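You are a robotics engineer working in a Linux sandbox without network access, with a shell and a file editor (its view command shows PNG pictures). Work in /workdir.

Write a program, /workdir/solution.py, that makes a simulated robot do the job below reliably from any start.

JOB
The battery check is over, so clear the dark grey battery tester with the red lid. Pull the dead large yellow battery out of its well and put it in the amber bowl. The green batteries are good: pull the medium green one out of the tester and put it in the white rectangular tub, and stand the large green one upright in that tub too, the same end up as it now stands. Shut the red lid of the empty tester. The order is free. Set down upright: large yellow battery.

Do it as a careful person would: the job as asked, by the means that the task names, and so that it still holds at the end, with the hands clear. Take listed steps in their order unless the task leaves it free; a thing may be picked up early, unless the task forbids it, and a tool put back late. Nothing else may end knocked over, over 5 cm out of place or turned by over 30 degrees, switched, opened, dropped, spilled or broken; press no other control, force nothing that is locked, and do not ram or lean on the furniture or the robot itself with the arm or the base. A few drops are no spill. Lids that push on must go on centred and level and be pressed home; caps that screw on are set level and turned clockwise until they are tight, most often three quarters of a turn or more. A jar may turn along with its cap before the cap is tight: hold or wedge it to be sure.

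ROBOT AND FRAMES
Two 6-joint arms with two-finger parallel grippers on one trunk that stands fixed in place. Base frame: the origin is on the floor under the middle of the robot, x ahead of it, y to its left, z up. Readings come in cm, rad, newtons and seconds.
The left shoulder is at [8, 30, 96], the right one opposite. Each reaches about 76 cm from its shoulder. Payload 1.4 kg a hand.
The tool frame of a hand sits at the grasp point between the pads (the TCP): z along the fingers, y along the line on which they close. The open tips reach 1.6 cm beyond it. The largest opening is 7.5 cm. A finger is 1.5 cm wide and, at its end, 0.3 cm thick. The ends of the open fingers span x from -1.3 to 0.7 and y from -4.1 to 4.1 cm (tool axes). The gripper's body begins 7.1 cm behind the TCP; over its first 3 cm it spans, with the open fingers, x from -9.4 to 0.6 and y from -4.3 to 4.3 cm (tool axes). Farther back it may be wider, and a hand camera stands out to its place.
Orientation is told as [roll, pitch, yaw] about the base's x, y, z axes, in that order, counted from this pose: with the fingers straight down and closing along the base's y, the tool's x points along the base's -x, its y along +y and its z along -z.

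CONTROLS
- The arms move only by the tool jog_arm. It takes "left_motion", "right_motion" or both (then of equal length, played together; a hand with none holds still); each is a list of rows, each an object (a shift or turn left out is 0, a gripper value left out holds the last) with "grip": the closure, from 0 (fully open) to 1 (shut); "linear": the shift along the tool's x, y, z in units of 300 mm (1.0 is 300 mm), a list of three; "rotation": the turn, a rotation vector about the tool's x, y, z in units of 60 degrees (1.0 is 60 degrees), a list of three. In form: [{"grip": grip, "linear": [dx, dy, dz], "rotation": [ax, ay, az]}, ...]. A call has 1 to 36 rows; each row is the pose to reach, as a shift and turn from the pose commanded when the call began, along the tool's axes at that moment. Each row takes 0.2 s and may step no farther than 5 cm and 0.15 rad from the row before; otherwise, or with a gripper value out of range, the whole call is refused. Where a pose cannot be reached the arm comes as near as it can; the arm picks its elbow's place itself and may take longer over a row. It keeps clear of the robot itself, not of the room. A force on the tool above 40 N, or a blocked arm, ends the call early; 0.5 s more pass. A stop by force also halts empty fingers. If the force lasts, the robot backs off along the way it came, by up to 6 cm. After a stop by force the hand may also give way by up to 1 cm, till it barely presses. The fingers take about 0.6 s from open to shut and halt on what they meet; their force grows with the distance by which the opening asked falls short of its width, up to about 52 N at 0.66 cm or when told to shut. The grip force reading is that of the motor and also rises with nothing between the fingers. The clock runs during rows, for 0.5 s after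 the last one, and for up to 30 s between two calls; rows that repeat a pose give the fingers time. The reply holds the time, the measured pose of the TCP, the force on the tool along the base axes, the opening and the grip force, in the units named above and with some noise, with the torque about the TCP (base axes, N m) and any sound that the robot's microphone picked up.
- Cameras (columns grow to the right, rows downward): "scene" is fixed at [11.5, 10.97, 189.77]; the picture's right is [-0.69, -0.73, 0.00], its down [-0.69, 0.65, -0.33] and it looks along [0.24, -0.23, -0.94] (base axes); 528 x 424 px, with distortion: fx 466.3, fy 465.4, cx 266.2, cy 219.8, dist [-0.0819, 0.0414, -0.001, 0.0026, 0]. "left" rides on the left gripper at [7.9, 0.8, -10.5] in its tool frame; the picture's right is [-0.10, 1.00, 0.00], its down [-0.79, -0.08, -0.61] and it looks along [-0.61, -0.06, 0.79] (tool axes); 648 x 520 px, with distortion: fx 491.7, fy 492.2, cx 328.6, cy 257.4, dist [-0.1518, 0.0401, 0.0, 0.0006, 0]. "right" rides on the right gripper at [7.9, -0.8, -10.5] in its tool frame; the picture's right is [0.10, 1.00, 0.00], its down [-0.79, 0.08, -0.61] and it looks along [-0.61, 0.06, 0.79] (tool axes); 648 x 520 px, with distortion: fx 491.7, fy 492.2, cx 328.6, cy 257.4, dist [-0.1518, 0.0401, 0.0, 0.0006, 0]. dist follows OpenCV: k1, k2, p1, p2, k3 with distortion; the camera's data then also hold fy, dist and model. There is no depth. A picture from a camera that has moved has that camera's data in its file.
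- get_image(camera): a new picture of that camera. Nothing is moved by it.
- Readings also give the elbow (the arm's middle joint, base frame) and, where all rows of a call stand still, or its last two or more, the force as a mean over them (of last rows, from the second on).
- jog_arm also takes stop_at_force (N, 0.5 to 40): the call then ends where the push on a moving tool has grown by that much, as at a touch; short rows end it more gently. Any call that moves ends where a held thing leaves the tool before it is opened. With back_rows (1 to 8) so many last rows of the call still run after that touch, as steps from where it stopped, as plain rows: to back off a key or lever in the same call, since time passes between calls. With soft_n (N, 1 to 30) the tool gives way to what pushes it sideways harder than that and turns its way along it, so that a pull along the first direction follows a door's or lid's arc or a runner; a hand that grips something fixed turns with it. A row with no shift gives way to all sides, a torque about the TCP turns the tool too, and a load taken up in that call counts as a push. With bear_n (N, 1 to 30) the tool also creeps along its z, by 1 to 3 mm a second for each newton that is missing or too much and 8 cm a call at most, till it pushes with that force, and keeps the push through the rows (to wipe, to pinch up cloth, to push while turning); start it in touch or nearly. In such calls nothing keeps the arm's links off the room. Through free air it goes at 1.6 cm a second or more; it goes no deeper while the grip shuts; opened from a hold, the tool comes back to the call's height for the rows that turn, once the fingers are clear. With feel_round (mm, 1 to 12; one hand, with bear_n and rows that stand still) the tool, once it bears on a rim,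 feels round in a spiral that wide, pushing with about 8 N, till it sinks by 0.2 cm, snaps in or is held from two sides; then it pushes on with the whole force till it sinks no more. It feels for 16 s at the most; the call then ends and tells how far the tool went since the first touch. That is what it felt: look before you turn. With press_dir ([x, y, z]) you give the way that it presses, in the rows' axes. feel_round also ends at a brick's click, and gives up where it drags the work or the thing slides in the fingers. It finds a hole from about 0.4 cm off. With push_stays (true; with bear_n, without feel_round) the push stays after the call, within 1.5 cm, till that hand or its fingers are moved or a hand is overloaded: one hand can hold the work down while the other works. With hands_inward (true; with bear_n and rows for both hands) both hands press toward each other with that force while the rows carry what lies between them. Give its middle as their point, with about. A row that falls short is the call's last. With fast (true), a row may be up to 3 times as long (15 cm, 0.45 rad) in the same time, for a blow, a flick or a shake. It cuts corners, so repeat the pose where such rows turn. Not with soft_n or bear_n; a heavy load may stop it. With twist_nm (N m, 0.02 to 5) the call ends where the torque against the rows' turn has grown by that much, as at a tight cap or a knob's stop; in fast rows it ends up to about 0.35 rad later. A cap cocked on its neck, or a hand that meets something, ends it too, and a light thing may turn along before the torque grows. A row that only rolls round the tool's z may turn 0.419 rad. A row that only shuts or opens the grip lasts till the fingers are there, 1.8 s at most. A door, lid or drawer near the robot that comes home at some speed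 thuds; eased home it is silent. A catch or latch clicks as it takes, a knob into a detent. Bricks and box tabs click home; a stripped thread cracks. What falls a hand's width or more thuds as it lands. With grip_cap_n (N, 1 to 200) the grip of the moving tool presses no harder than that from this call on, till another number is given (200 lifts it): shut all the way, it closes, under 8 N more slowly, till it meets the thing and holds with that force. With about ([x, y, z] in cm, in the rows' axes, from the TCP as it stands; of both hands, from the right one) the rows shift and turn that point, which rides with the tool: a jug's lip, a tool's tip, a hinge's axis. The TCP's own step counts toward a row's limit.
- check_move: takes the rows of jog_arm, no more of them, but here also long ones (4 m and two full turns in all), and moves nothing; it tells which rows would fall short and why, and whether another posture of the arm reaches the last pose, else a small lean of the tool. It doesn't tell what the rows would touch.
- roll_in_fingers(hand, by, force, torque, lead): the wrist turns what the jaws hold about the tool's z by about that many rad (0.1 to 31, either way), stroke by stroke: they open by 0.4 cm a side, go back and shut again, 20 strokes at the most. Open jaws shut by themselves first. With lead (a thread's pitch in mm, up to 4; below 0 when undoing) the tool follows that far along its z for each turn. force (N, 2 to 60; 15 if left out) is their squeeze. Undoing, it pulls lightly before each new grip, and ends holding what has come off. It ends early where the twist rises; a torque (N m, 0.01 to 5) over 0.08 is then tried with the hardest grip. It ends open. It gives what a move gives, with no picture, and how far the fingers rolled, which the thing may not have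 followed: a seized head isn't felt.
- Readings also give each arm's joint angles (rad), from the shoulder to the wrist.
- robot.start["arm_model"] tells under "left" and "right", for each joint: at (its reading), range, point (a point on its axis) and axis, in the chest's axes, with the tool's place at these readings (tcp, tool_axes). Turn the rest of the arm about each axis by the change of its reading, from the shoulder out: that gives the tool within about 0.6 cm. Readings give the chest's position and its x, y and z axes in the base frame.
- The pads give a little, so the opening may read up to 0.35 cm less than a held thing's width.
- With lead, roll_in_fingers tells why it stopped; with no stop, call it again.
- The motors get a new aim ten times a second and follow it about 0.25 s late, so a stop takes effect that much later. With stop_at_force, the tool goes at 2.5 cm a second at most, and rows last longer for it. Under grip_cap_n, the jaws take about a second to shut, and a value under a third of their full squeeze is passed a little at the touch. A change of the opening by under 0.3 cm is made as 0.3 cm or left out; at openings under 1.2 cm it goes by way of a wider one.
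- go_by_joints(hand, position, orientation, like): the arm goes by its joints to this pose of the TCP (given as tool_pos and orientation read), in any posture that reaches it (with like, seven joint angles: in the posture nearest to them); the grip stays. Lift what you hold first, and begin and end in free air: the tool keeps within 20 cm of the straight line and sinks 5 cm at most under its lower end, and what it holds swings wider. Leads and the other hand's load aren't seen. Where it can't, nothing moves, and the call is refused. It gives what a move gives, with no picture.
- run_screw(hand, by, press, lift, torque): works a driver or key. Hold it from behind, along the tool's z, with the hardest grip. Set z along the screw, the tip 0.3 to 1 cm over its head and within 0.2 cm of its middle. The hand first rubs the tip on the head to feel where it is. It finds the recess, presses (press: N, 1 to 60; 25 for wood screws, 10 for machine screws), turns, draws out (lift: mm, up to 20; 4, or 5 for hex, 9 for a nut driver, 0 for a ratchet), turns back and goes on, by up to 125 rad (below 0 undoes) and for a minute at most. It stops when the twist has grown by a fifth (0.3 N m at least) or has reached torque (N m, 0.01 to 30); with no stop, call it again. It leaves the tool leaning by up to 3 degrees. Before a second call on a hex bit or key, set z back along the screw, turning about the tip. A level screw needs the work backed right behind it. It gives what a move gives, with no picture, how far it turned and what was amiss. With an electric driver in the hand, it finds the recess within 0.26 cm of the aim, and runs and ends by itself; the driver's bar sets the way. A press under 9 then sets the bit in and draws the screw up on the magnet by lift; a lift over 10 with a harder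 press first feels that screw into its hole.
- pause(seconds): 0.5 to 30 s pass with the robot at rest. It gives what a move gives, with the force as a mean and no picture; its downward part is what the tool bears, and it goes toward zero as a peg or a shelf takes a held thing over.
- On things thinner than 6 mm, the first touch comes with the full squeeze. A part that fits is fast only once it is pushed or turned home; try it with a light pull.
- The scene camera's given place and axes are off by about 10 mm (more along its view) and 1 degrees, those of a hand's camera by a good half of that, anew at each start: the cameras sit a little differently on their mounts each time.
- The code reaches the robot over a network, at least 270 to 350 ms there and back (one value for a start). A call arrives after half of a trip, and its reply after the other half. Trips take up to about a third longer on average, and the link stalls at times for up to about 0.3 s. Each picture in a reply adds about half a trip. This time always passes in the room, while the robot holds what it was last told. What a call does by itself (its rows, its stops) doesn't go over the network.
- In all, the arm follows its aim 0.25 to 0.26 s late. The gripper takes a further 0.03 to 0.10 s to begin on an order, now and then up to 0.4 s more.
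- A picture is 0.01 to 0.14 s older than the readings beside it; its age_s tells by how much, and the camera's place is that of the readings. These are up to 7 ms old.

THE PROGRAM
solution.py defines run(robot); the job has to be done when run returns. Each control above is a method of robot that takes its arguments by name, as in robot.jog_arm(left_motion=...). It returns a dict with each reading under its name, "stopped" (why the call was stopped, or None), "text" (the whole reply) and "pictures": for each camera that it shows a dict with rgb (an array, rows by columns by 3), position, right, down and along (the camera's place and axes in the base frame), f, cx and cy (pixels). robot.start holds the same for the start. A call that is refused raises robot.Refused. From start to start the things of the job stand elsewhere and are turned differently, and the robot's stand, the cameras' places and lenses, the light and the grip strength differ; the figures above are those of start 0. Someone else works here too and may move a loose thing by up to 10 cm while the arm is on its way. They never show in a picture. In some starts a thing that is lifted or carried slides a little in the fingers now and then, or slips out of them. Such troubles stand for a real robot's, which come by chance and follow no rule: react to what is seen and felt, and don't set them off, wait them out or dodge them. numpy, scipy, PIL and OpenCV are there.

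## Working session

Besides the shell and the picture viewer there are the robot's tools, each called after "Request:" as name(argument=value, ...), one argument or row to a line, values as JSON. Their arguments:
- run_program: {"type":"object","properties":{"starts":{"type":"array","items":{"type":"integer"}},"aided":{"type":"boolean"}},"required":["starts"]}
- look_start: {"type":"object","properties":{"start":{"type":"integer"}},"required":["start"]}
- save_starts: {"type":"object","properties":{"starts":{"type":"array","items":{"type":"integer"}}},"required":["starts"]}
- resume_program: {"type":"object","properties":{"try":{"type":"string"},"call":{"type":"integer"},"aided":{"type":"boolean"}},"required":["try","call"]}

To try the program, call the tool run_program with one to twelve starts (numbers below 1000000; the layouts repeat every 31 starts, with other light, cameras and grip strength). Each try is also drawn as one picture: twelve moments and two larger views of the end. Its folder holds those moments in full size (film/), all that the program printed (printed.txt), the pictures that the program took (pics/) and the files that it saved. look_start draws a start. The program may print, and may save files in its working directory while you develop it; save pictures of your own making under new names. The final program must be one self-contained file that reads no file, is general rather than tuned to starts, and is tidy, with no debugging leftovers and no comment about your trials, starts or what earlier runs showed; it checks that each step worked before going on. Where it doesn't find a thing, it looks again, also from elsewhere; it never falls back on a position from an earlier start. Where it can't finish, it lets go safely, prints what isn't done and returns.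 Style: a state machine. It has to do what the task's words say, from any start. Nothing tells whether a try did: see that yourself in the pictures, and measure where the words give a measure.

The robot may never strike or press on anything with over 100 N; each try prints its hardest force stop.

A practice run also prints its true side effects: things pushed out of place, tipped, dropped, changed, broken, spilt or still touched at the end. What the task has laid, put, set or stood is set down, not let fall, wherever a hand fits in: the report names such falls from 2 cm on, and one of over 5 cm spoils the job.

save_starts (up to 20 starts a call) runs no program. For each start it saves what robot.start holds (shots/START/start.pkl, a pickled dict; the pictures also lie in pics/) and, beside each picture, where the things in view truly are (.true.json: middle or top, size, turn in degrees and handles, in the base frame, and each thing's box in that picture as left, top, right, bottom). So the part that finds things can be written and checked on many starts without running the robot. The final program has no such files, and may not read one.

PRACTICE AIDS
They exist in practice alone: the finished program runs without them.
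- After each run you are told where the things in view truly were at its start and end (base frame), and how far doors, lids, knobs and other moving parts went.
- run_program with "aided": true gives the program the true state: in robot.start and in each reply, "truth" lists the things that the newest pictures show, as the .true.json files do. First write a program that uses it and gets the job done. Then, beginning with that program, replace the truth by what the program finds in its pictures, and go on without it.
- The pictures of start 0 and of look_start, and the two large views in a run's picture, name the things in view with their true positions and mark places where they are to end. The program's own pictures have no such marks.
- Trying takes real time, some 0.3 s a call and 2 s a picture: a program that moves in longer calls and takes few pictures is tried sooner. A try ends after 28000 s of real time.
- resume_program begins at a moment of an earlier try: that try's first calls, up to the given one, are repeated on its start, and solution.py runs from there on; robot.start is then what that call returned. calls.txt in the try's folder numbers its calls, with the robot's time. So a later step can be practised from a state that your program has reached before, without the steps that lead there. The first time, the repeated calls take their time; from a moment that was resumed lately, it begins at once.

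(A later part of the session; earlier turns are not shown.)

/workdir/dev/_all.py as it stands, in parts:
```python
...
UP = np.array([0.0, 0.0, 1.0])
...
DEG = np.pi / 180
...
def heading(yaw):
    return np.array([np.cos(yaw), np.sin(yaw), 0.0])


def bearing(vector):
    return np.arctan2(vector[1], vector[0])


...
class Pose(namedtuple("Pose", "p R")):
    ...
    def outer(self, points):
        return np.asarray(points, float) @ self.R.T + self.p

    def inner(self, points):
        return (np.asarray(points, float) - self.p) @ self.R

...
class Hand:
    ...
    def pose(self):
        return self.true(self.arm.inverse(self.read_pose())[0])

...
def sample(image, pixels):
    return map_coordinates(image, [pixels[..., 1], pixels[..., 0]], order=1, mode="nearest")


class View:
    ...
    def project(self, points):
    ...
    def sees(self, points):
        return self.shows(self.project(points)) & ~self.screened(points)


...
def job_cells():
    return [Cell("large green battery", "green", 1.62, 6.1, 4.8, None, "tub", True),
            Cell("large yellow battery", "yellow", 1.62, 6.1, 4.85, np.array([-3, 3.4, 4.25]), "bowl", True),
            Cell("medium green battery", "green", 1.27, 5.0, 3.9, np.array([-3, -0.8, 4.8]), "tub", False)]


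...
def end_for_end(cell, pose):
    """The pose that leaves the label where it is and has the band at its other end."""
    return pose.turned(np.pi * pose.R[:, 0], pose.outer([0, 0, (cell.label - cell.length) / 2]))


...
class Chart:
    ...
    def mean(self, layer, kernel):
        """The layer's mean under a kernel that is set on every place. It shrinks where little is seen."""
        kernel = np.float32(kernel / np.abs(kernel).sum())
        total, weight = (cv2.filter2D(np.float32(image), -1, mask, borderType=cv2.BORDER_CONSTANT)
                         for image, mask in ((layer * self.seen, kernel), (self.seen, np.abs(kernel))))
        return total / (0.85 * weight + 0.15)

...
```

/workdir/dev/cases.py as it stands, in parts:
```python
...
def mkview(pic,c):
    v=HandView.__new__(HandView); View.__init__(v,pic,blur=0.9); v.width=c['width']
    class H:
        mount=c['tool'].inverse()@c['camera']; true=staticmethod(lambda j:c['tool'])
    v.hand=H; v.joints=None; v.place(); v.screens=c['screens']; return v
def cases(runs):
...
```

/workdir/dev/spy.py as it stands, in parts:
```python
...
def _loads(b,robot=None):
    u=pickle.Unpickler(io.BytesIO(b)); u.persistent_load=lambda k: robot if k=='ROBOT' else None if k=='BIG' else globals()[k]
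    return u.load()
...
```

View /workdir/v/a.png

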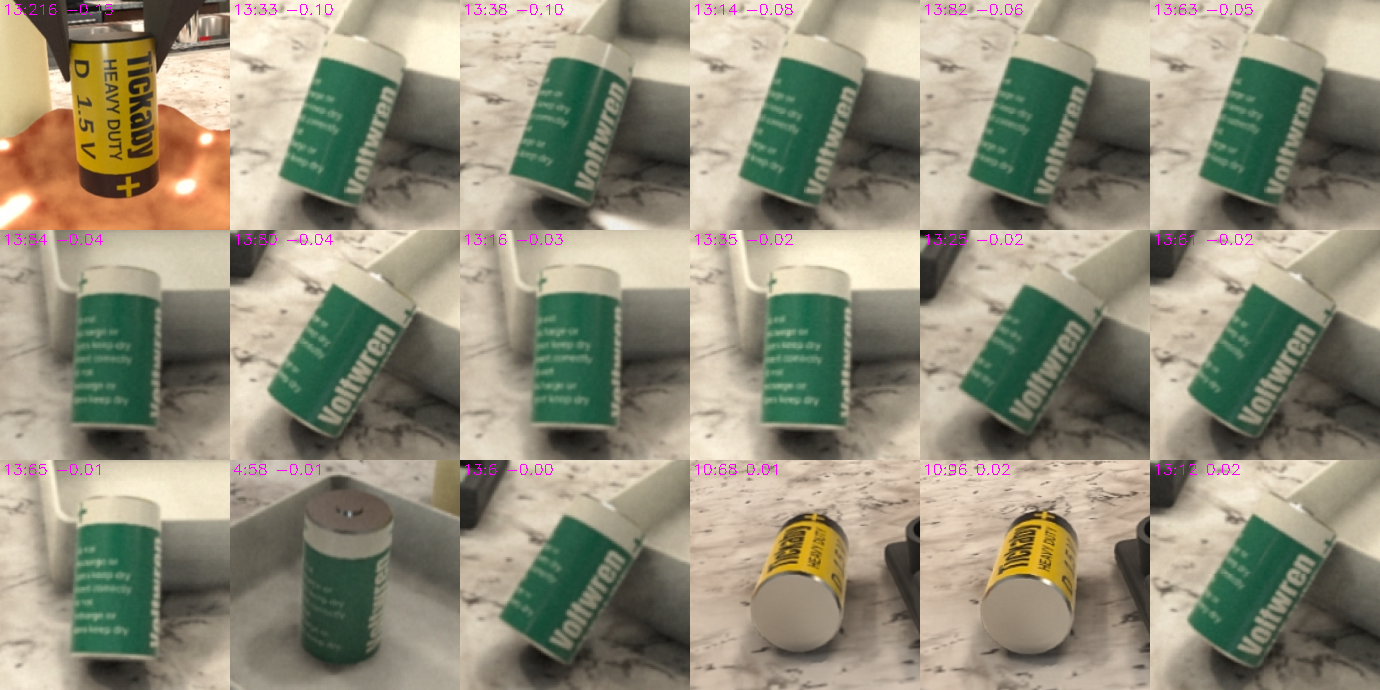

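```bash
cd /workdir; cat > dev/t14.py <<'EOF'
exec(open('/workdir/dev/cases.py').read())
cells={c.name:c for c in job_cells()}
D=_loads(open('/tmp/ends1.pkl','rb').read())
def feats(view,cell,pose):
    eye=pose.inner(view.camera.p); top=cell.label-cell.length/2
    ring=np.array([cell.radius*heading(bearing(eye)+t) for t in np.linspace(-55,55,13)*DEG])
    band,label=(pose.outer(ring[:,None]+h[:,None]*UP) for h in (top+np.linspace(0.25,0.9,6),top-np.linspace(0.3,cell.label-0.3,16)))
    ok=view.sees(band.reshape(-1,3)).reshape(band.shape[:2])
    if ok.mean()<0.4: return None
    G=np.log(view.image[...,1]+8)
    b=sample(G,view.project(band)); l=np.percentile(sample(G,view.project(label)),15 if cell.colour=='green' else 85,axis=1)
    r=b-l[:,None]
    return np.median(r[ok]),np.median(b.std(1)[ok.any(1)]),np.percentile(r[ok],75)-np.percentile(r[ok],25)
R=[]
for d,n,pic,c,name,P,tilt,held in D:
    v=mkview(pic,c); cell=cells[name]
    if (d,n)==('030_start13',216): P=end_for_end(cell,P)
    R.append((d,n,cell.colour,tilt,held,feats(v,cell,P),feats(v,cell,end_for_end(cell,P))))
for col in ('green','yellow'):
  for nm,sel in (('stand',lambda r:r[3]<10 and not r[4]),('fallen',lambda r:r[3]>=10 and not r[4]),('held',lambda r:r[4])):
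    for k,w in ((5,'true '),(6,'false')):
        a=np.array([r[k] for r in R if r[2]==col and sel(r) and r[k]])
        print(col,nm,w,len(a),'ratio',np.percentile(a[:,0],[0,10,50,90,100]),'std',np.percentile(a[:,1],[10,50,90]).round(3).tolist(),'iqr',np.percentile(a[:,2],[10,50,90]))
EOF
python3 dev/t14.py
```

```text
green stand true  38 ratio [0.47 0.59 0.68 0.82 0.88] std [0.006, 0.009, 0.016] iqr [0.06 0.1  0.38]
green stand false 38 ratio [-0.08  0.43  0.52  0.69  0.75] std [0.075, 0.114, 0.135] iqr [0.2  0.28 0.37]
green fallen true  26 ratio [0.62 0.64 0.68 0.69 0.7 ] std [0.004, 0.006, 0.012] iqr [0.03 0.28 0.37]
green fallen false 27 ratio [-0.49 -0.47 -0.04  0.49  0.77] std [0.049, 0.079, 0.18] iqr [0.62 0.91 1.2 ]
green held true  25 ratio [0.   0.29 0.47 0.62 0.64] std [0.015, 0.051, 0.095] iqr [0.11 0.31 0.49]
green held false 25 ratio [0.26 0.36 0.61 1.06 1.19] std [0.037, 0.056, 0.078] iqr [0.1  0.13 0.3 ]
yellow stand true  19 ratio [-0.97 -0.86 -0.78 -0.71 -0.68] std [0.066, 0.124, 0.159] iqr [0.48 0.55 0.67]
yellow stand false 18 ratio [-0.69 -0.52 -0.35 -0.11 -0.02] std [0.067, 0.096, 0.116] iqr [0.29 0.38 0.61]
yellow fallen true  39 ratio [-1.22 -0.76 -0.66 -0.36 -0.31] std [0.068, 0.105, 0.121] iqr [0.26 0.46 0.61]
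yellow fallen false 39 ratio [-0.28 -0.16 -0.02  0.3   0.68] std [0.021, 0.043, 0.15] iqr [0.11 0.23 0.58]
yellow held true  28 ratio [-2.09 -1.83 -1.4  -0.6  -0.19] std [0.071, 0.121, 0.173] iqr [0.38 1.16 1.39]
yellow held false 26 ratio [-2.12 -1.82 -0.48  0.17  0.37] std [0.049, 0.125, 0.327] iqr [0.14 0.44 0.78]
```

```bash
cd /workdir && ls && wc -l src/* dev/*.py && cat mk.sh && cat src/10_geometry.py src/20_arm.py
```

```text
__pycache__
dev
hm.py
mk.sh
mont.py
ov.py
pics
runs
shots
solution.py
src
start0
summ.py
v
zoom.py
   115 src/10_geometry.py
   222 src/20_arm.py
   306 src/30_vision.py
   238 src/40_things.py
   264 src/50_scene.py
   243 src/60_plan.py
   430 src/70_job.py
  1818 dev/_all.py
    25 dev/a10.py
    18 dev/a7.py
    20 dev/a8.py
     9 dev/a9.py
   102 dev/base.py
    25 dev/cases.py
    12 dev/crop.py
    16 dev/data.py
    20 dev/e1.py
    25 dev/e10.py
    19 dev/e11.py
    18 dev/e2.py
    18 dev/e3.py
    49 dev/e4.py
    13 dev/e5.py
    27 dev/e6.py
    15 dev/e7.py
    13 dev/e8.py
    17 dev/e9.py
     3 dev/ed.py
    24 dev/edge.py
    56 dev/fing.py
    36 dev/kin.py
    22 dev/lib.py
    28 dev/ov.py
    10 dev/ovs.py
    16 dev/pics.py
     9 dev/reach.py
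    16 dev/replay.py
    14 dev/res.py
     6 dev/s1.py
     7 dev/s2.py
    15 dev/s3.py
   106 dev/spy.py
     9 dev/stub.py
    10 dev/t1.py
    18 dev/t10.py
    12 dev/t11.py
    18 dev/t12.py
    20 dev/t13.py
    23 dev/t14.py
    22 dev/t2.py
    14 dev/t3.py
    24 dev/t4.py
    29 dev/t5.py
    15 dev/t6.py
    10 dev/t7.py
    20 dev/t8.py
     6 dev/t9.py
   139 dev/tmodel.py
  4854 total
#!/bin/sh
# usage: mk.sh [final | extra files...]
cd /workdir
if [ "$1" = final ]; then cat src/[0-9]*.py > solution.py
else cat src/[0-9]*.py "$@" dev/spy.py > solution.py; fi
python3 -m py_compile solution.py && wc -l solution.py
"""Clear the battery tester: sort the three batteries and shut the lid.

The scene camera maps the counter. The hand cameras find the batteries, guide the
grasps and check every step. Lengths are in cm, angles in rad, all in the base frame.
"""
from collections import Counter, namedtuple
from contextlib import suppress
from copy import copy
from itertools import product

import cv2
import numpy as np
from scipy.ndimage import map_coordinates
from scipy.optimize import least_squares
from scipy.spatial.transform import Rotation

UP = np.array([0.0, 0.0, 1.0])
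FINGERS_DOWN = np.diag([-1.0, 1.0, -1.0])
COUNTER = 91.4
FULL_OPENING = 7.5
DEG = np.pi / 180


class Setback(Exception):
    """A step did not work as planned."""


# ---------------------------------------------------------------- geometry

def rot(vector):
    return cv2.Rodrigues(np.array(vector, float))[0]


def rotvec(matrix):
    return Rotation.from_matrix(matrix).as_rotvec()


def norm(vector):
    return np.linalg.norm(vector, axis=-1)


def unit(vector):
    return vector / (norm(vector)[..., None] + 1e-12)


def wrap(angle):
    return (angle + np.pi) % (2 * np.pi) - np.pi


def heading(yaw):
    return np.array([np.cos(yaw), np.sin(yaw), 0.0])


def bearing(vector):
    return np.arctan2(vector[1], vector[0])


def between(start, end):
    """The shortest turn, as a rotation vector, from one direction to another."""
    normal = np.cross(start, end)
    return unit(normal) * np.arctan2(norm(normal), start @ end)


def without(vector, direction):
    return vector - (vector @ direction) * direction


def tool_axes(yaw, tilt):
    """Axes of a tool whose fingers lean by tilt from straight down toward the heading yaw."""
    return rot(yaw * UP) @ rot([0, -tilt, 0]) @ FINGERS_DOWN


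def ahead(axes):
    """The level direction in which the fingers of a tool point."""
    return heading(bearing(axes[:, 2]))


class Pose(namedtuple("Pose", "p R")):
    """A place and its axes."""

    def __matmul__(self, other):
        return Pose(self.p + self.R @ other.p, self.R @ other.R)

    def inverse(self):
        return Pose(-self.R.T @ self.p, self.R.T)

    def outer(self, points):
        return np.asarray(points, float) @ self.R.T + self.p

    def inner(self, points):
        return (np.asarray(points, float) - self.p) @ self.R

    def shifted(self, by):
        return Pose(self.p + by, self.R)

    def turned(self, by, pivot):
        turn = rot(by)
        return Pose(pivot + turn @ (self.p - pivot), turn @ self.R)

    def toward(self, other, share):
        return Pose(self.p + share * (other.p - self.p), self.R @ rot(share * rotvec(self.R.T @ other.R)))

    def steps_to(self, other, shift, turn):
        """Evenly spaced poses up to the other one, less than this shift and this turn apart."""
        count = 1 + int(max(norm(other.p - self.p) / shift, norm(rotvec(self.R.T @ other.R)) / turn))
        return [self.toward(other, step / count) for step in range(1, count + 1)]


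ORIGIN = Pose(np.zeros(3), np.eye(3))


def level(place, yaw=0.0):
    return Pose(np.array(place, float), rot(yaw * UP))


# ---------------------------------------------------------------- arms

class Arm:
    """Kinematics of one arm, built from the robot's own arm model."""

    def __init__(self, model, chest):
        real = norm(np.array(model["axis"])) > 0.5
        self.at = np.array(model["at"])[real]
        self.range = np.array(model["range"])[real]
        self.points = np.array(model["point"])[real] + chest
        self.axes = unit(np.array(model["axis"])[real])
        self.tool = Pose(np.array(model["tcp"]) + chest, rot(rotvec(np.array(model["tool_axes"]).T)))
        base, shoulder, elbow, forearm, hand, roll = self.points
        wrist = hand + self.axes[4] * ((roll - hand) @ self.axes[4])
        self.base, self.wrist = base, self.tool.inner(wrist)
        self.shoulder = norm((shoulder - base)[:2]), shoulder[2]
        self.links = norm(np.diff([shoulder, elbow, forearm, wrist], axis=0))
        self.zero = self.angles(self.tool)[0]
        self.signs = np.array([np.sign(wrap(self.angles(self.forward(self.at + step))[0] - self.zero) @ step)
                               for step in 0.01 * np.eye(6)])

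    def angles(self, pose):
        upper, fore, last = self.links
        wrist = pose.outer(self.wrist)
        swing = bearing(wrist - self.base)
        out, fingers = heading(swing), pose.R[:, 2]
        pitch = np.arctan2(fingers[2], fingers @ out)
        side = np.arcsin(np.clip(fingers[1] * out[0] - fingers[0] * out[1], -1, 1))
        far = (wrist - self.base) @ out - self.shoulder[0] - last * np.cos(pitch)
        high = wrist[2] - self.shoulder[1] - last * np.sin(pitch)
        span = np.hypot(far, high)
        bend = np.arccos(np.clip((span ** 2 - upper ** 2 - fore ** 2) / (2 * upper * fore), -1, 1))
        lift = np.arctan2(high, far) + np.arctan2(fore * np.sin(bend), upper + fore * np.cos(bend))
        across = np.cos(pitch) * UP - np.sin(pitch) * out
        roll = np.arctan2(across @ pose.R[:, 1], -across @ pose.R[:, 0])
        return np.array([swing, lift, bend, pitch - lift + bend, side, roll]), upper + fore - span

    def inverse(self, pose):
        """Joint angles for a pose, and the reach that is left over."""
        angles, spare = self.angles(pose)
        return self.at + self.signs * wrap(angles - self.zero), spare

    def chain(self, joints):
        """How each link has moved from where the model has it."""
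        links = [ORIGIN]
        for point, axis, turn in zip(self.points, self.axes, joints - self.at):
            links.append(links[-1] @ ORIGIN.turned(axis * turn, point))
        return links[1:]

    def forward(self, joints):
        return self.chain(joints)[-1] @ self.tool

    def skeleton(self, joints):
        return np.array([link.outer(point) for link, point in zip(self.chain(joints), self.points)])


class Hand:
    """One hand. Its poses are true ones: the readings with the measured errors taken out."""

    FRICTION = np.array([0.004, 0.010, 0.007, 0.006, 0.005, 0.005])
    STIFFNESS = np.array([8000, 8000, 8000, 1200, 1200, 1200])
    ERRORS = np.array([0.01, 0.01, 0.01, 0.05, 0.03, 0.05, 2.5, 2.5, 0.4])

    def __init__(self, robot, side):
        self.robot, self.side, self.reply = robot, side, robot.start
        self.arm = Arm(robot.start["arm_model"][side], np.array(robot.start["chest position"]))
        self.told_mount = self.read_pose().inverse() @ camera_pose(robot.start["pictures"][side])
        self.mount = self.told_mount
        self.offsets, self.shift = np.zeros(6), np.zeros(3)
        self.calibrated = self.heard_click = False
        self.resync()

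    def read_pose(self):
        axes = Rotation.from_euler("xyz", self.reply[self.side + "_orientation"]).as_matrix()
        return Pose(np.array(self.reply[self.side + "_tool_pos"], float), axes @ FINGERS_DOWN)

    def resync(self):
        """Take the pose that is read as the one commanded, as after a call that ended early."""
        self.command = self.read_pose()
        self.joints = self.arm.inverse(self.command)[0]
        self.sag, self.drag = np.zeros(6), np.zeros(6)

    def true(self, joints):
        return self.arm.forward(joints + self.offsets).shifted(self.shift)

    @property
    def pose(self):
        return self.true(self.arm.inverse(self.read_pose())[0])

    @property
    def goal(self):
        return self.true(self.joints)

    @property
    def width(self):
        return self.reply[self.side + "_width"]

    @property
    def squeeze(self):
        return self.reply[self.side + "_finger_force"]

    def body(self):
        """Centres and radii of spheres that cover the arm and the hand."""
        pose = self.pose
        bones = self.arm.skeleton(self.solve(pose)[0] + self.offsets) + self.shift
        bones = np.insert(bones, 5, 1.9 * bones[4] - 0.9 * pose.outer(self.arm.wrist), 0)
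        spheres = [(point, 4.6) for ends in zip(bones, bones[1:]) for point in np.linspace(*ends, 7)]
        return spheres + [(pose.outer(sphere[:3]), sphere[3] + 0.6) for sphere in hand_spheres(self.width)]

    def solve(self, pose):
        """Joint readings for a pose, and how far inside the arm's range it lies (cm)."""
        joints, spare = self.arm.inverse(pose.shifted(-self.shift))
        joints = joints - self.offsets
        room = min((joints - self.arm.range[:, 0]).min(), (self.arm.range[:, 1] - joints).min())
        return joints, min(spare, 20 * room)

    def margin(self, *poses):
        return min(self.solve(pose)[1] for pose in poses)

    def radial(self, point):
        return bearing(point - self.arm.base)

    def within_reach(self, pose):
        """The pose, drawn toward the arm's base as far as is needed."""
        options = [pose.shifted(-far * heading(self.radial(pose.p))) for far in range(16)]
        return next((option for option in options if self.margin(option) > 1), options[-1])

    def play(self, path, opening=None, **options):
        """Run through joint goals, leading each by the friction that it has to overcome."""
        aims = [self.command]
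        for joints in path:
            self.drag = np.clip(self.drag + joints - self.joints, -self.FRICTION, self.FRICTION)
            self.joints = joints
            led = np.clip(joints + self.sag + self.drag, *(self.arm.range + [0.03, -0.03]).T)
            aims += aims[-1].steps_to(self.arm.forward(led), 4.7, 0.14)
        grip = {} if opening is None else {"grip": 1 - opening / FULL_OPENING}
        for first in range(1, len(aims), 36):
            steps = [self.command.inverse() @ aim for aim in aims[first:first + 36]]
            rows = [{"linear": list(step.p / 30), "rotation": list(rotvec(step.R) / (60 * DEG)), **grip}
                    for step in steps]
            try:
                self.reply = self.robot.jog_arm(**{self.side + "_motion": rows}, **options)
            except self.robot.Refused as refusal:
                self.resync()
                raise Setback(f"a move was refused: {refusal}")
            self.command = aims[first + len(rows) - 1]
            self.heard_click |= "click" in self.reply["text"]
            if self.reply["stopped"] or "out of reach" in self.reply["text"]:
                self.resync()
                raise Setback(f"the {self.side} arm stopped: {self.reply['stopped'] or 'out of reach'}")

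    def move(self, *poses, pace=2.0, opening=None):
        """Go in straight lines through the poses, by pace cm a row."""
        way = [self.goal]
        for pose in poses:
            way += way[-1].steps_to(pose, pace, 0.04 * pace)
        if self.margin(*way[1:]) < 0:
            raise Setback(f"a pose is beyond the {self.side} arm")
        self.play([self.solve(pose)[0] for pose in way[1:]], opening)

    def swing(self, pose, opening=None, pace=2.5):
        """Go to a pose by the joints, in free air."""
        joints, start = self.solve(pose)[0], self.goal
        rows = int(2 + max(norm(pose.p - start.p) / pace, np.abs(joints - self.joints).max() / 0.06,
                           norm(rotvec(start.R.T @ pose.R)) / 0.08))
        self.play(list(np.linspace(self.joints, joints, rows + 1)[1:]), opening)

    def settle(self, within=0.15):
        """Take out what friction and load leave between the goal and the pose that is read."""
        for _ in range(4):
            if norm(self.pose.p - self.goal.p) < within:
                break
            error = self.joints - self.arm.inverse(self.read_pose())[0]
            self.sag = np.clip(self.sag + 0.8 * error, -0.06, 0.06)
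            self.play([self.joints])

    def grip(self, opening, force=200):
        self.play([self.joints] * 3, opening, grip_cap_n=force)

    def touch_down(self, most):
        """Go down in short steps until the hand no longer follows. Gives whether it met something."""
        for _ in range(int(most / 0.7)):
            high = self.pose.p[2]
            self.move(self.goal.shifted(-0.7 * UP), pace=0.35)
            if high - self.pose.p[2] < 0.25 and self.pose.p[2] - self.goal.p[2] > 0.9:
                return True
        return False

    def press(self, forces):
        """Bear down with each force in turn, easing off in between, until something clicks or the hand sinks.

        Each joint is led by what it will yield. The robot may end a hard push early, which does no harm.
        """
        start, high = self.read_pose(), self.pose.p[2]
        rest, self.sag = self.arm.inverse(start)[0], np.zeros(6)
        heights = np.array([self.arm.forward(rest + step).p[2] for step in 1e-4 * np.eye(6)])
        yields = (heights - self.arm.forward(rest).p[2]) / 1e-4 / self.STIFFNESS
        for force in forces:
            if self.heard_click or self.pose.p[2] < high - 1.3:
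                break
            rising = np.linspace(2, force, 1 + len(start.steps_to(self.arm.forward(rest - force * yields), 4.2, 0.125)))
            with suppress(Setback):
                self.play([rest - now * yields for now in np.r_[rising, force, rising[::-1]]])

    def look(self):
        picture = self.robot.get_image(camera=self.side)["pictures"][self.side]
        joints = self.arm.inverse(camera_pose(picture) @ self.told_mount.inverse())[0]
        return HandView(picture, self, joints)

    def calibrate(self, view, seen, known):
        """Find the errors of the readings from a thing that was seen at one pose and stands at another."""
        from_tool = view.tool.inverse() @ seen

        def misfit(errors):
            now = self.arm.forward(view.joints + errors[:6]).shifted(errors[6:]) @ from_tool
            return np.r_[(now.p - known.p) / 0.1, rotvec(now.R @ known.R.T) / [0.005, 0.005, 0.03],
                         errors / self.ERRORS]

        errors = least_squares(misfit, np.zeros(9)).x
        self.offsets, self.shift, self.calibrated = errors[:6], errors[6:], True
```

```bash
cd /workdir && cat src/30_vision.py
```

```text
# ---------------------------------------------------------------- pictures

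LABEL_TINTS = {"green": (-2.2, 2.2, 0.0), "yellow": (-1.2, 2.7, -1.5)}


def camera_pose(picture):
    axes = np.c_[picture["right"], picture["down"], picture["along"]]
    return Pose(np.array(picture["position"], float), rot(rotvec(axes)))


def ramp(value, low, high):
    return np.clip((value - low) / (high - low), 0, 1)


def sample(image, pixels):
    return map_coordinates(image, [pixels[..., 1], pixels[..., 0]], order=1, mode="nearest")


class View:
    """A picture with its camera's pose and a map for each colour that is looked for."""

    def __init__(self, picture, camera=None, blur=0.6):
        self.picture, self.camera = picture, camera or camera_pose(picture)
        self.focal = np.array([picture["f"], picture.get("fy", picture["f"])])
        self.centre = np.array([picture["cx"], picture["cy"]])
        self.dist = np.array(picture.get("dist", np.zeros(5)), float)
        self.image = image = cv2.GaussianBlur(picture["rgb"].astype(np.float32), (0, 0), blur)
        self.hidden, self.screens = np.zeros(image.shape[:2], bool), []
        r, g, b = np.moveaxis(image / (image.max(2, keepdims=True) + 12), 2, 0)
        light = np.log(image.mean(2) + 8) / 1.2
        self.maps = {
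            "red": ramp(r - g - 0.6 * np.abs(g - b), 0.1, 0.36),
            "orange": ramp(r - b, 0.3, 0.5) * ramp(r - g, 0.1, 0.2) * ramp(g - b, 0.03, 0.1),
            "yellow": ramp(np.minimum(r, g) - b - 0.8 * np.maximum(np.abs(r - g) - 0.2, 0), 0.15, 0.5),
            "green": ramp(g - r - 1.5 * np.maximum(b - g, 0), 0.03, 0.28),
            "pale": light,
            "dark": -light,
            "bare": light,
        }

    def label_view(self, colour, distance):
        """This view with a map for labels that far away, in which their print is filled in."""
        size = 2 * int(0.4 * self.focal[0] / distance) + 1
        disc = cv2.getStructuringElement(cv2.MORPH_ELLIPSE, (size, size))
        tint = self.image @ np.float32(LABEL_TINTS[colour]) / (cv2.GaussianBlur(self.image.max(2), (0, 0), 10) + 12)
        view = copy(self)
        view.maps = {**self.maps, colour: 0.55 * np.tanh(cv2.morphologyEx(tint, cv2.MORPH_CLOSE, disc) / 0.45)}
        return view

    def project(self, points):
        local = self.camera.inner(points)
        depth = np.maximum(local[..., 2], 0.1)
        x, y = local[..., 0] / depth, local[..., 1] / depth
        k1, k2, p1, p2, k3 = self.dist
        r2 = np.minimum(x * x + y * y, 1.5)
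        gain = 1 + r2 * (k1 + r2 * (k2 + r2 * k3))
        return self.centre + self.focal * np.stack([x * (gain + 2 * p1 * y) + p2 * (r2 + 2 * x * x),
                                                    y * (gain + 2 * p2 * x) + p1 * (r2 + 2 * y * y)], -1)

    def on_plane(self, pixel, height):
        """The point at that height which the pixel shows, or None if it looks over the plane."""
        flat = ((np.array(pixel, float) - self.centre) / self.focal).reshape(1, 1, 2)
        ray = self.camera.R @ np.r_[cv2.undistortPoints(flat, np.eye(3), self.dist).ravel(), 1]
        length = (height - self.camera.p[2]) / (ray[2] or 1e-9)
        return self.camera.p + length * ray if 0 < length < 200 else None

    def shows(self, pixels):
        size = np.array(self.hidden.shape[::-1])
        column, row = np.moveaxis(np.clip(pixels, 0, size - 1).astype(int), -1, 0)
        return ((pixels > 2) & (pixels < size - 3)).all(-1) & ~self.hidden[row, column]

    def screened(self, points):
        """Which of these points lie behind one of the things listed as screens."""
        behind = np.zeros(len(points), bool)
        for model, pose in self.screens:
            eye = pose.inner(self.camera.p)
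            for part in model.parts:
                length = part.hit(eye, pose.inner(points) - eye)
                behind |= (length > 0) & (length < 1)
        return behind

    def sees(self, points):
        return self.shows(self.project(points)) & ~self.screened(points)


class HandView(View):
    """A picture from a hand camera, in which the gripper hides a part."""

    def __init__(self, picture, hand, joints):
        super().__init__(picture, blur=0.9)
        self.hand, self.joints, self.width = hand, joints, hand.width
        self.place()

    def place(self):
        """Set the camera's pose and the gripper's mask from the hand's present calibration."""
        self.tool = self.hand.true(self.joints)
        self.camera = self.tool @ self.hand.mount
        mask = np.zeros(self.hidden.shape, np.uint8)
        for corners in Fingers(self.width).faces():
            rim = np.vstack([np.linspace(a, b, 6) for a, b in zip(corners, np.roll(corners, -1, 0))])
            cv2.fillPoly(mask, [self.project(self.tool.outer(rim)).astype(np.int32)], 1)
        self.hidden = cv2.dilate(mask, np.ones((7, 7), np.uint8)) > 0


# ---------------------------------------------------------------- shapes

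class Box:
    def __init__(self, colour, low, high, pose=ORIGIN):
        self.colour, self.ends, self.pose = colour, np.array([low, high], float), pose

    def hit(self, eye, rays):
        rays = rays @ self.pose.R
        along = (self.ends - self.pose.inner(eye))[:, None] / np.where(np.abs(rays) < 1e-9, 1e-9, rays)
        enter, leave = along.min(0).max(1), along.max(0).min(1)
        return np.where(enter <= leave, enter, np.inf)

    def edges(self, eye):
        points, ways = [], []
        for axis, way in enumerate(np.eye(3)):
            low, high = self.ends[:, axis]
            steps = np.linspace(low, high, max(2, int((high - low) / 0.4) + 1))[1:-1]
            for picks in ((0, 0), (0, 1), (1, 0), (1, 1)):
                corner = self.ends[np.roll((0,) + picks, axis), range(3)] * (1 - way)
                points.append(corner + steps[:, None] * way)
                ways.append(np.tile(way, (len(steps), 1)))
        return self.pose.outer(np.vstack(points)), np.vstack(ways) @ self.pose.R.T


class Cylinder:
    def __init__(self, colour, radius, low, high, centre=(0, 0)):
        self.colour, self.radius, self.ends, self.centre = colour, radius, (low, high), np.r_[centre, 0.0]

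    def hit(self, eye, rays):
        eye = eye - self.centre
        a, b = (rays[:, :2] ** 2).sum(1) + 1e-12, rays[:, :2] @ eye[:2]
        square = b * b - a * (eye[:2] @ eye[:2] - self.radius ** 2)
        half = np.sqrt(np.maximum(square, 0))
        caps = (np.array(self.ends) - eye[2])[:, None] / np.where(np.abs(rays[:, 2]) < 1e-9, 1e-9, rays[:, 2])
        enter, leave = np.maximum((-b - half) / a, caps.min(0)), np.minimum((half - b) / a, caps.max(0))
        return np.where((square > 0) & (enter <= leave), enter, np.inf)

    def edges(self, eye):
        eye = eye - self.centre
        graze = np.arccos(min(1, self.radius / (norm(eye[:2]) + 1e-9)))
        heights = np.linspace(*self.ends, max(4, int((self.ends[1] - self.ends[0]) / 0.2) + 2))[1:-1]
        angles = bearing(eye) + np.linspace(0, 2 * np.pi, 32, endpoint=False)
        ring = np.c_[np.cos(angles), np.sin(angles), 0 * angles]
        points = [self.radius * heading(bearing(eye) + turn) + heights[:, None] * UP for turn in (-graze, graze)]
        points += [self.radius * ring + end * UP for end in self.ends]
        ways = [np.tile(UP, (2 * len(heights), 1))] + [np.cross(UP, ring)] * 2
        return np.vstack(points) + self.centre, np.vstack(ways)


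class Model:
    """Coloured solids. Where two colours meet in a view, the first of them in COLOURS marks the edge.

    A bare part may be lighter or darker than what lies behind it; a plain one only hides things.
    """

    COLOURS = ("red", "yellow", "green", "pale", "dark", "bare", "plain")
    DARK, BARE, PLAIN = 4, 5, 6

    def __init__(self, parts):
        self.parts = parts
        self.ranks = np.array([self.COLOURS.index(part.colour) for part in parts])

    def cast(self, eye, points):
        """Colour rank and index of the part that each line of sight meets first; past the last if none."""
        lengths = np.array([part.hit(eye, points - eye) for part in self.parts])
        first, met = lengths.argmin(0), np.isfinite(lengths.min(0))
        return np.where(met, self.ranks[first], len(self.COLOURS)), np.where(met, first, len(self.parts))

    def outline(self, eye):
        """Points on the edges seen from eye, the way out of their colour, and that colour's rank."""
        edges = [part.edges(eye) for part in self.parts]
        points = np.vstack([edge[0] for edge in edges])
        owner = np.repeat(range(len(edges)), [len(edge[0]) for edge in edges])
        normals = unit(np.cross(np.vstack([edge[1] for edge in edges]), points - eye))
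        (a, part_a), (b, part_b) = self.cast(eye, points + 0.01 * normals), self.cast(eye, points - 0.01 * normals)
        first, second = np.minimum(a, b), np.maximum(a, b)
        keep = (a != b) & ((part_a == owner) | (part_b == owner)) & (first < self.PLAIN)
        keep &= (first != self.DARK) | (second != self.PLAIN)
        return points[keep], (normals * np.where(a < b, -1, 1)[:, None])[keep], first[keep]


class Fingers:
    """The outline of the two fingers as the hand's own camera sees it, in the tool frame."""

    CORNERS = np.array([[-5.26, 0, -5.0], [-0.66, 0, 1.57], [0.63, 0, 1.6], [0.63, 0.27, 1.6],
                        [0.66, 0.74, -1.11], [0.68, 2.55, -5.5], [0.68, 2.6, -7.5], [0.68, 0, -7.5]])
    POINTS_PER_EDGE = (16, 3, 2, 8, 10)

    def __init__(self, width):
        self.sides = [(self.CORNERS + [0, width / 2, 0]) * [1, side, 1] for side in (-1, 1)]

    def faces(self):
        palm = np.array([[0.6, -6, -5.9], [0.6, 6, -5.9], [0.6, 6, -10], [0.6, -6, -10]])
        return self.sides + [corners[[0, 1, 2, 7]] for corners in self.sides] + [palm]

    def outline(self, eye):
        points, normals = [], []
        for side, corners in zip((-1, 1), self.sides):
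            for a, b, count in zip(corners, corners[1:], self.POINTS_PER_EDGE):
                points.append(np.linspace(a, b, 2 * count + 1)[1::2])
                normals.append(side * unit(np.cross(b - a, points[-1] - eye)))
        points = np.vstack(points)
        return points, np.vstack(normals), np.full(len(points), Model.DARK)


# ---------------------------------------------------------------- fitting shapes to pictures

def trace(view, model, pose):
    """The model's outline in the picture: its points, their pixels, outward normals and colour ranks."""
    points, normals, ranks = model.outline(pose.inner(view.camera.p))
    pixels = view.project(pose.outer(points))
    return points, pixels, unit(view.project(pose.outer(points + 0.05 * normals)) - pixels), ranks


def find_edges(view, model, pose, reach):
    """Look across the outline for the edges. Gives points, edge pixels, normals and edge strengths."""
    points, pixels, normals, ranks = trace(view, model, pose)
    seen = view.sees(pose.outer(points))
    points, pixels, normals, ranks = points[seen], pixels[seen], normals[seen], ranks[seen]
    steps = np.arange(-reach - 1, reach + 1.01, 0.5)
    profile = np.zeros((len(points), len(steps)))
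    for rank in set(ranks):
        own = ranks == rank
        profile[own] = sample(view.maps[Model.COLOURS[rank]], pixels[own, None] + steps[:, None] * normals[own, None])
    fall, steps = profile[:, :-4] - profile[:, 4:], steps[2:-2]
    fall[ranks == Model.BARE] = 2 * np.abs(fall[ranks == Model.BARE])
    best = np.clip((fall * np.exp(-0.5 * (steps / reach) ** 2)).argmax(1), 1, len(steps) - 2)
    before, peak, after = (fall[range(len(best)), best + k] for k in (-1, 0, 1))
    offset = steps[best] + 0.25 * np.clip((before - after) / np.minimum(before - 2 * peak + after, -1e-9), -2, 2)
    strength = ramp(peak, 0.06, 0.25) * np.where(ranks > 2, 0.6, 1)
    return points, pixels + offset[:, None] * normals, normals, strength


def fit(sights, pose, pivot, spread, reaches=(16, 12, 8, 5, 4, 3), start=None):
    """Move a pose until the models lie on their edges in the (view, model) sights.

    The rows of spread are the likely shifts and turns (about pivot). The search begins at
    the place of start, if given. Gives the pose and the share of the outline that was found.
    """
    def moved(amounts):
        twist = amounts @ spread
        return pose.turned(twist[3:], pivot).shifted(twist[:3])

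    def gaps(amounts):
        now = moved(amounts)
        return np.concatenate([((view.project(now.outer(points)) - pixels) * normals).sum(1)
                               for (view, _), (points, pixels, normals, _) in zip(sights, edges)])

    amounts, free = np.linalg.pinv(spread[:, :3].T) @ ((start or pose).p - pose.p), np.eye(len(spread))
    for reach in reaches:
        edges = [find_edges(view, model, moved(amounts), reach) for view, model in sights]
        strength = np.concatenate([edge[3] for edge in edges])
        if len(strength) < 20:
            return pose, 0.0
        for _ in range(3):
            gap = gaps(amounts)
            slope = np.array([gaps(amounts + 1e-3 * step) - gap for step in free]) / 1e-3
            weighted = slope * strength ** 2 / ((reach / 4) ** 2 + gap ** 2)
            amounts = amounts - np.linalg.solve(weighted @ slope.T + free, weighted @ gap + amounts)
    return moved(amounts), np.mean((np.abs(gaps(amounts)) < reaches[-1] / 2) & (strength > 0.15))


def spread_of(shifts, turns, axes=np.eye(3)):
    return np.diag(np.r_[shifts, turns]) @ np.kron(np.eye(2), axes.T)


def slide(view, model, pose, span, cell):
    """The pixel shift, within span, at which the model's outline meets most contrast, and that contrast."""
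    points, pixels, normals, ranks = trace(view, model, pose)
    ranks = np.where(view.screened(pose.outer(points)), -1, ranks)
    count = int(span / cell)
    score = np.zeros((2 * count + 1,) * 2)
    for rank in set(ranks) - {-1}:
        image = cv2.GaussianBlur(view.maps[Model.COLOURS[rank]], (0, 0), 0.7 * cell)[::cell, ::cell]
        free = ~view.hidden[::cell, ::cell]
        image, free = (np.pad(layer, 2 * count + 3) for layer in (image * (0.4 if rank > 2 else 1), free))
        for pixel, normal in zip(pixels[ranks == rank] / cell + count + 3, normals[ranks == rank]):
            ends = np.round([pixel - 1.5 * normal, pixel + 1.5 * normal]).astype(int)
            if ends.min() >= 0 and (ends.max(0) + 2 * count < image.shape[::-1]).all():
                inner, outer = (np.s_[row:row + 2 * count + 1, column:column + 2 * count + 1] for column, row in ends)
                contrast = (image[inner] - image[outer]) * (free[inner] & free[outer])
                score += np.abs(contrast) if rank == Model.BARE else contrast
    row, column = np.unravel_index(score.argmax(), score.shape)
    return (np.array([column, row]) - count) * cell, score.max() / max(len(pixels), 1)


def fit_mount(hand, views):
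    """Measure where the hand's camera sits from the outline of the fingers in its pictures."""
    grid = np.stack(np.meshgrid(*[np.arange(-2, 2.01, 0.2)] * 3), -1).reshape(-1, 3)
    score, sights = -0.4 * norm(grid) ** 2, []
    for view in views:
        view, fingers = View(view.picture, hand.told_mount, blur=1.0), Fingers(view.width)
        points, _, normals, _ = trace(view, fingers, ORIGIN)
        pixels = view.project(points + grid[:, None])
        contrast = sample(view.maps["dark"], pixels - 5 * normals) - sample(view.maps["dark"], pixels + 5 * normals)
        score += np.clip(contrast, -0.2, 0.5).sum(1)
        sights.append((view, fingers))
    start = ORIGIN.shifted(grid[score.argmax()])
    tool, found = fit(sights, start, hand.told_mount.p, spread_of([0.6] * 3, [0.012] * 3), (14, 10, 6, 4, 3))
    return tool.inverse() @ hand.told_mount, found
```

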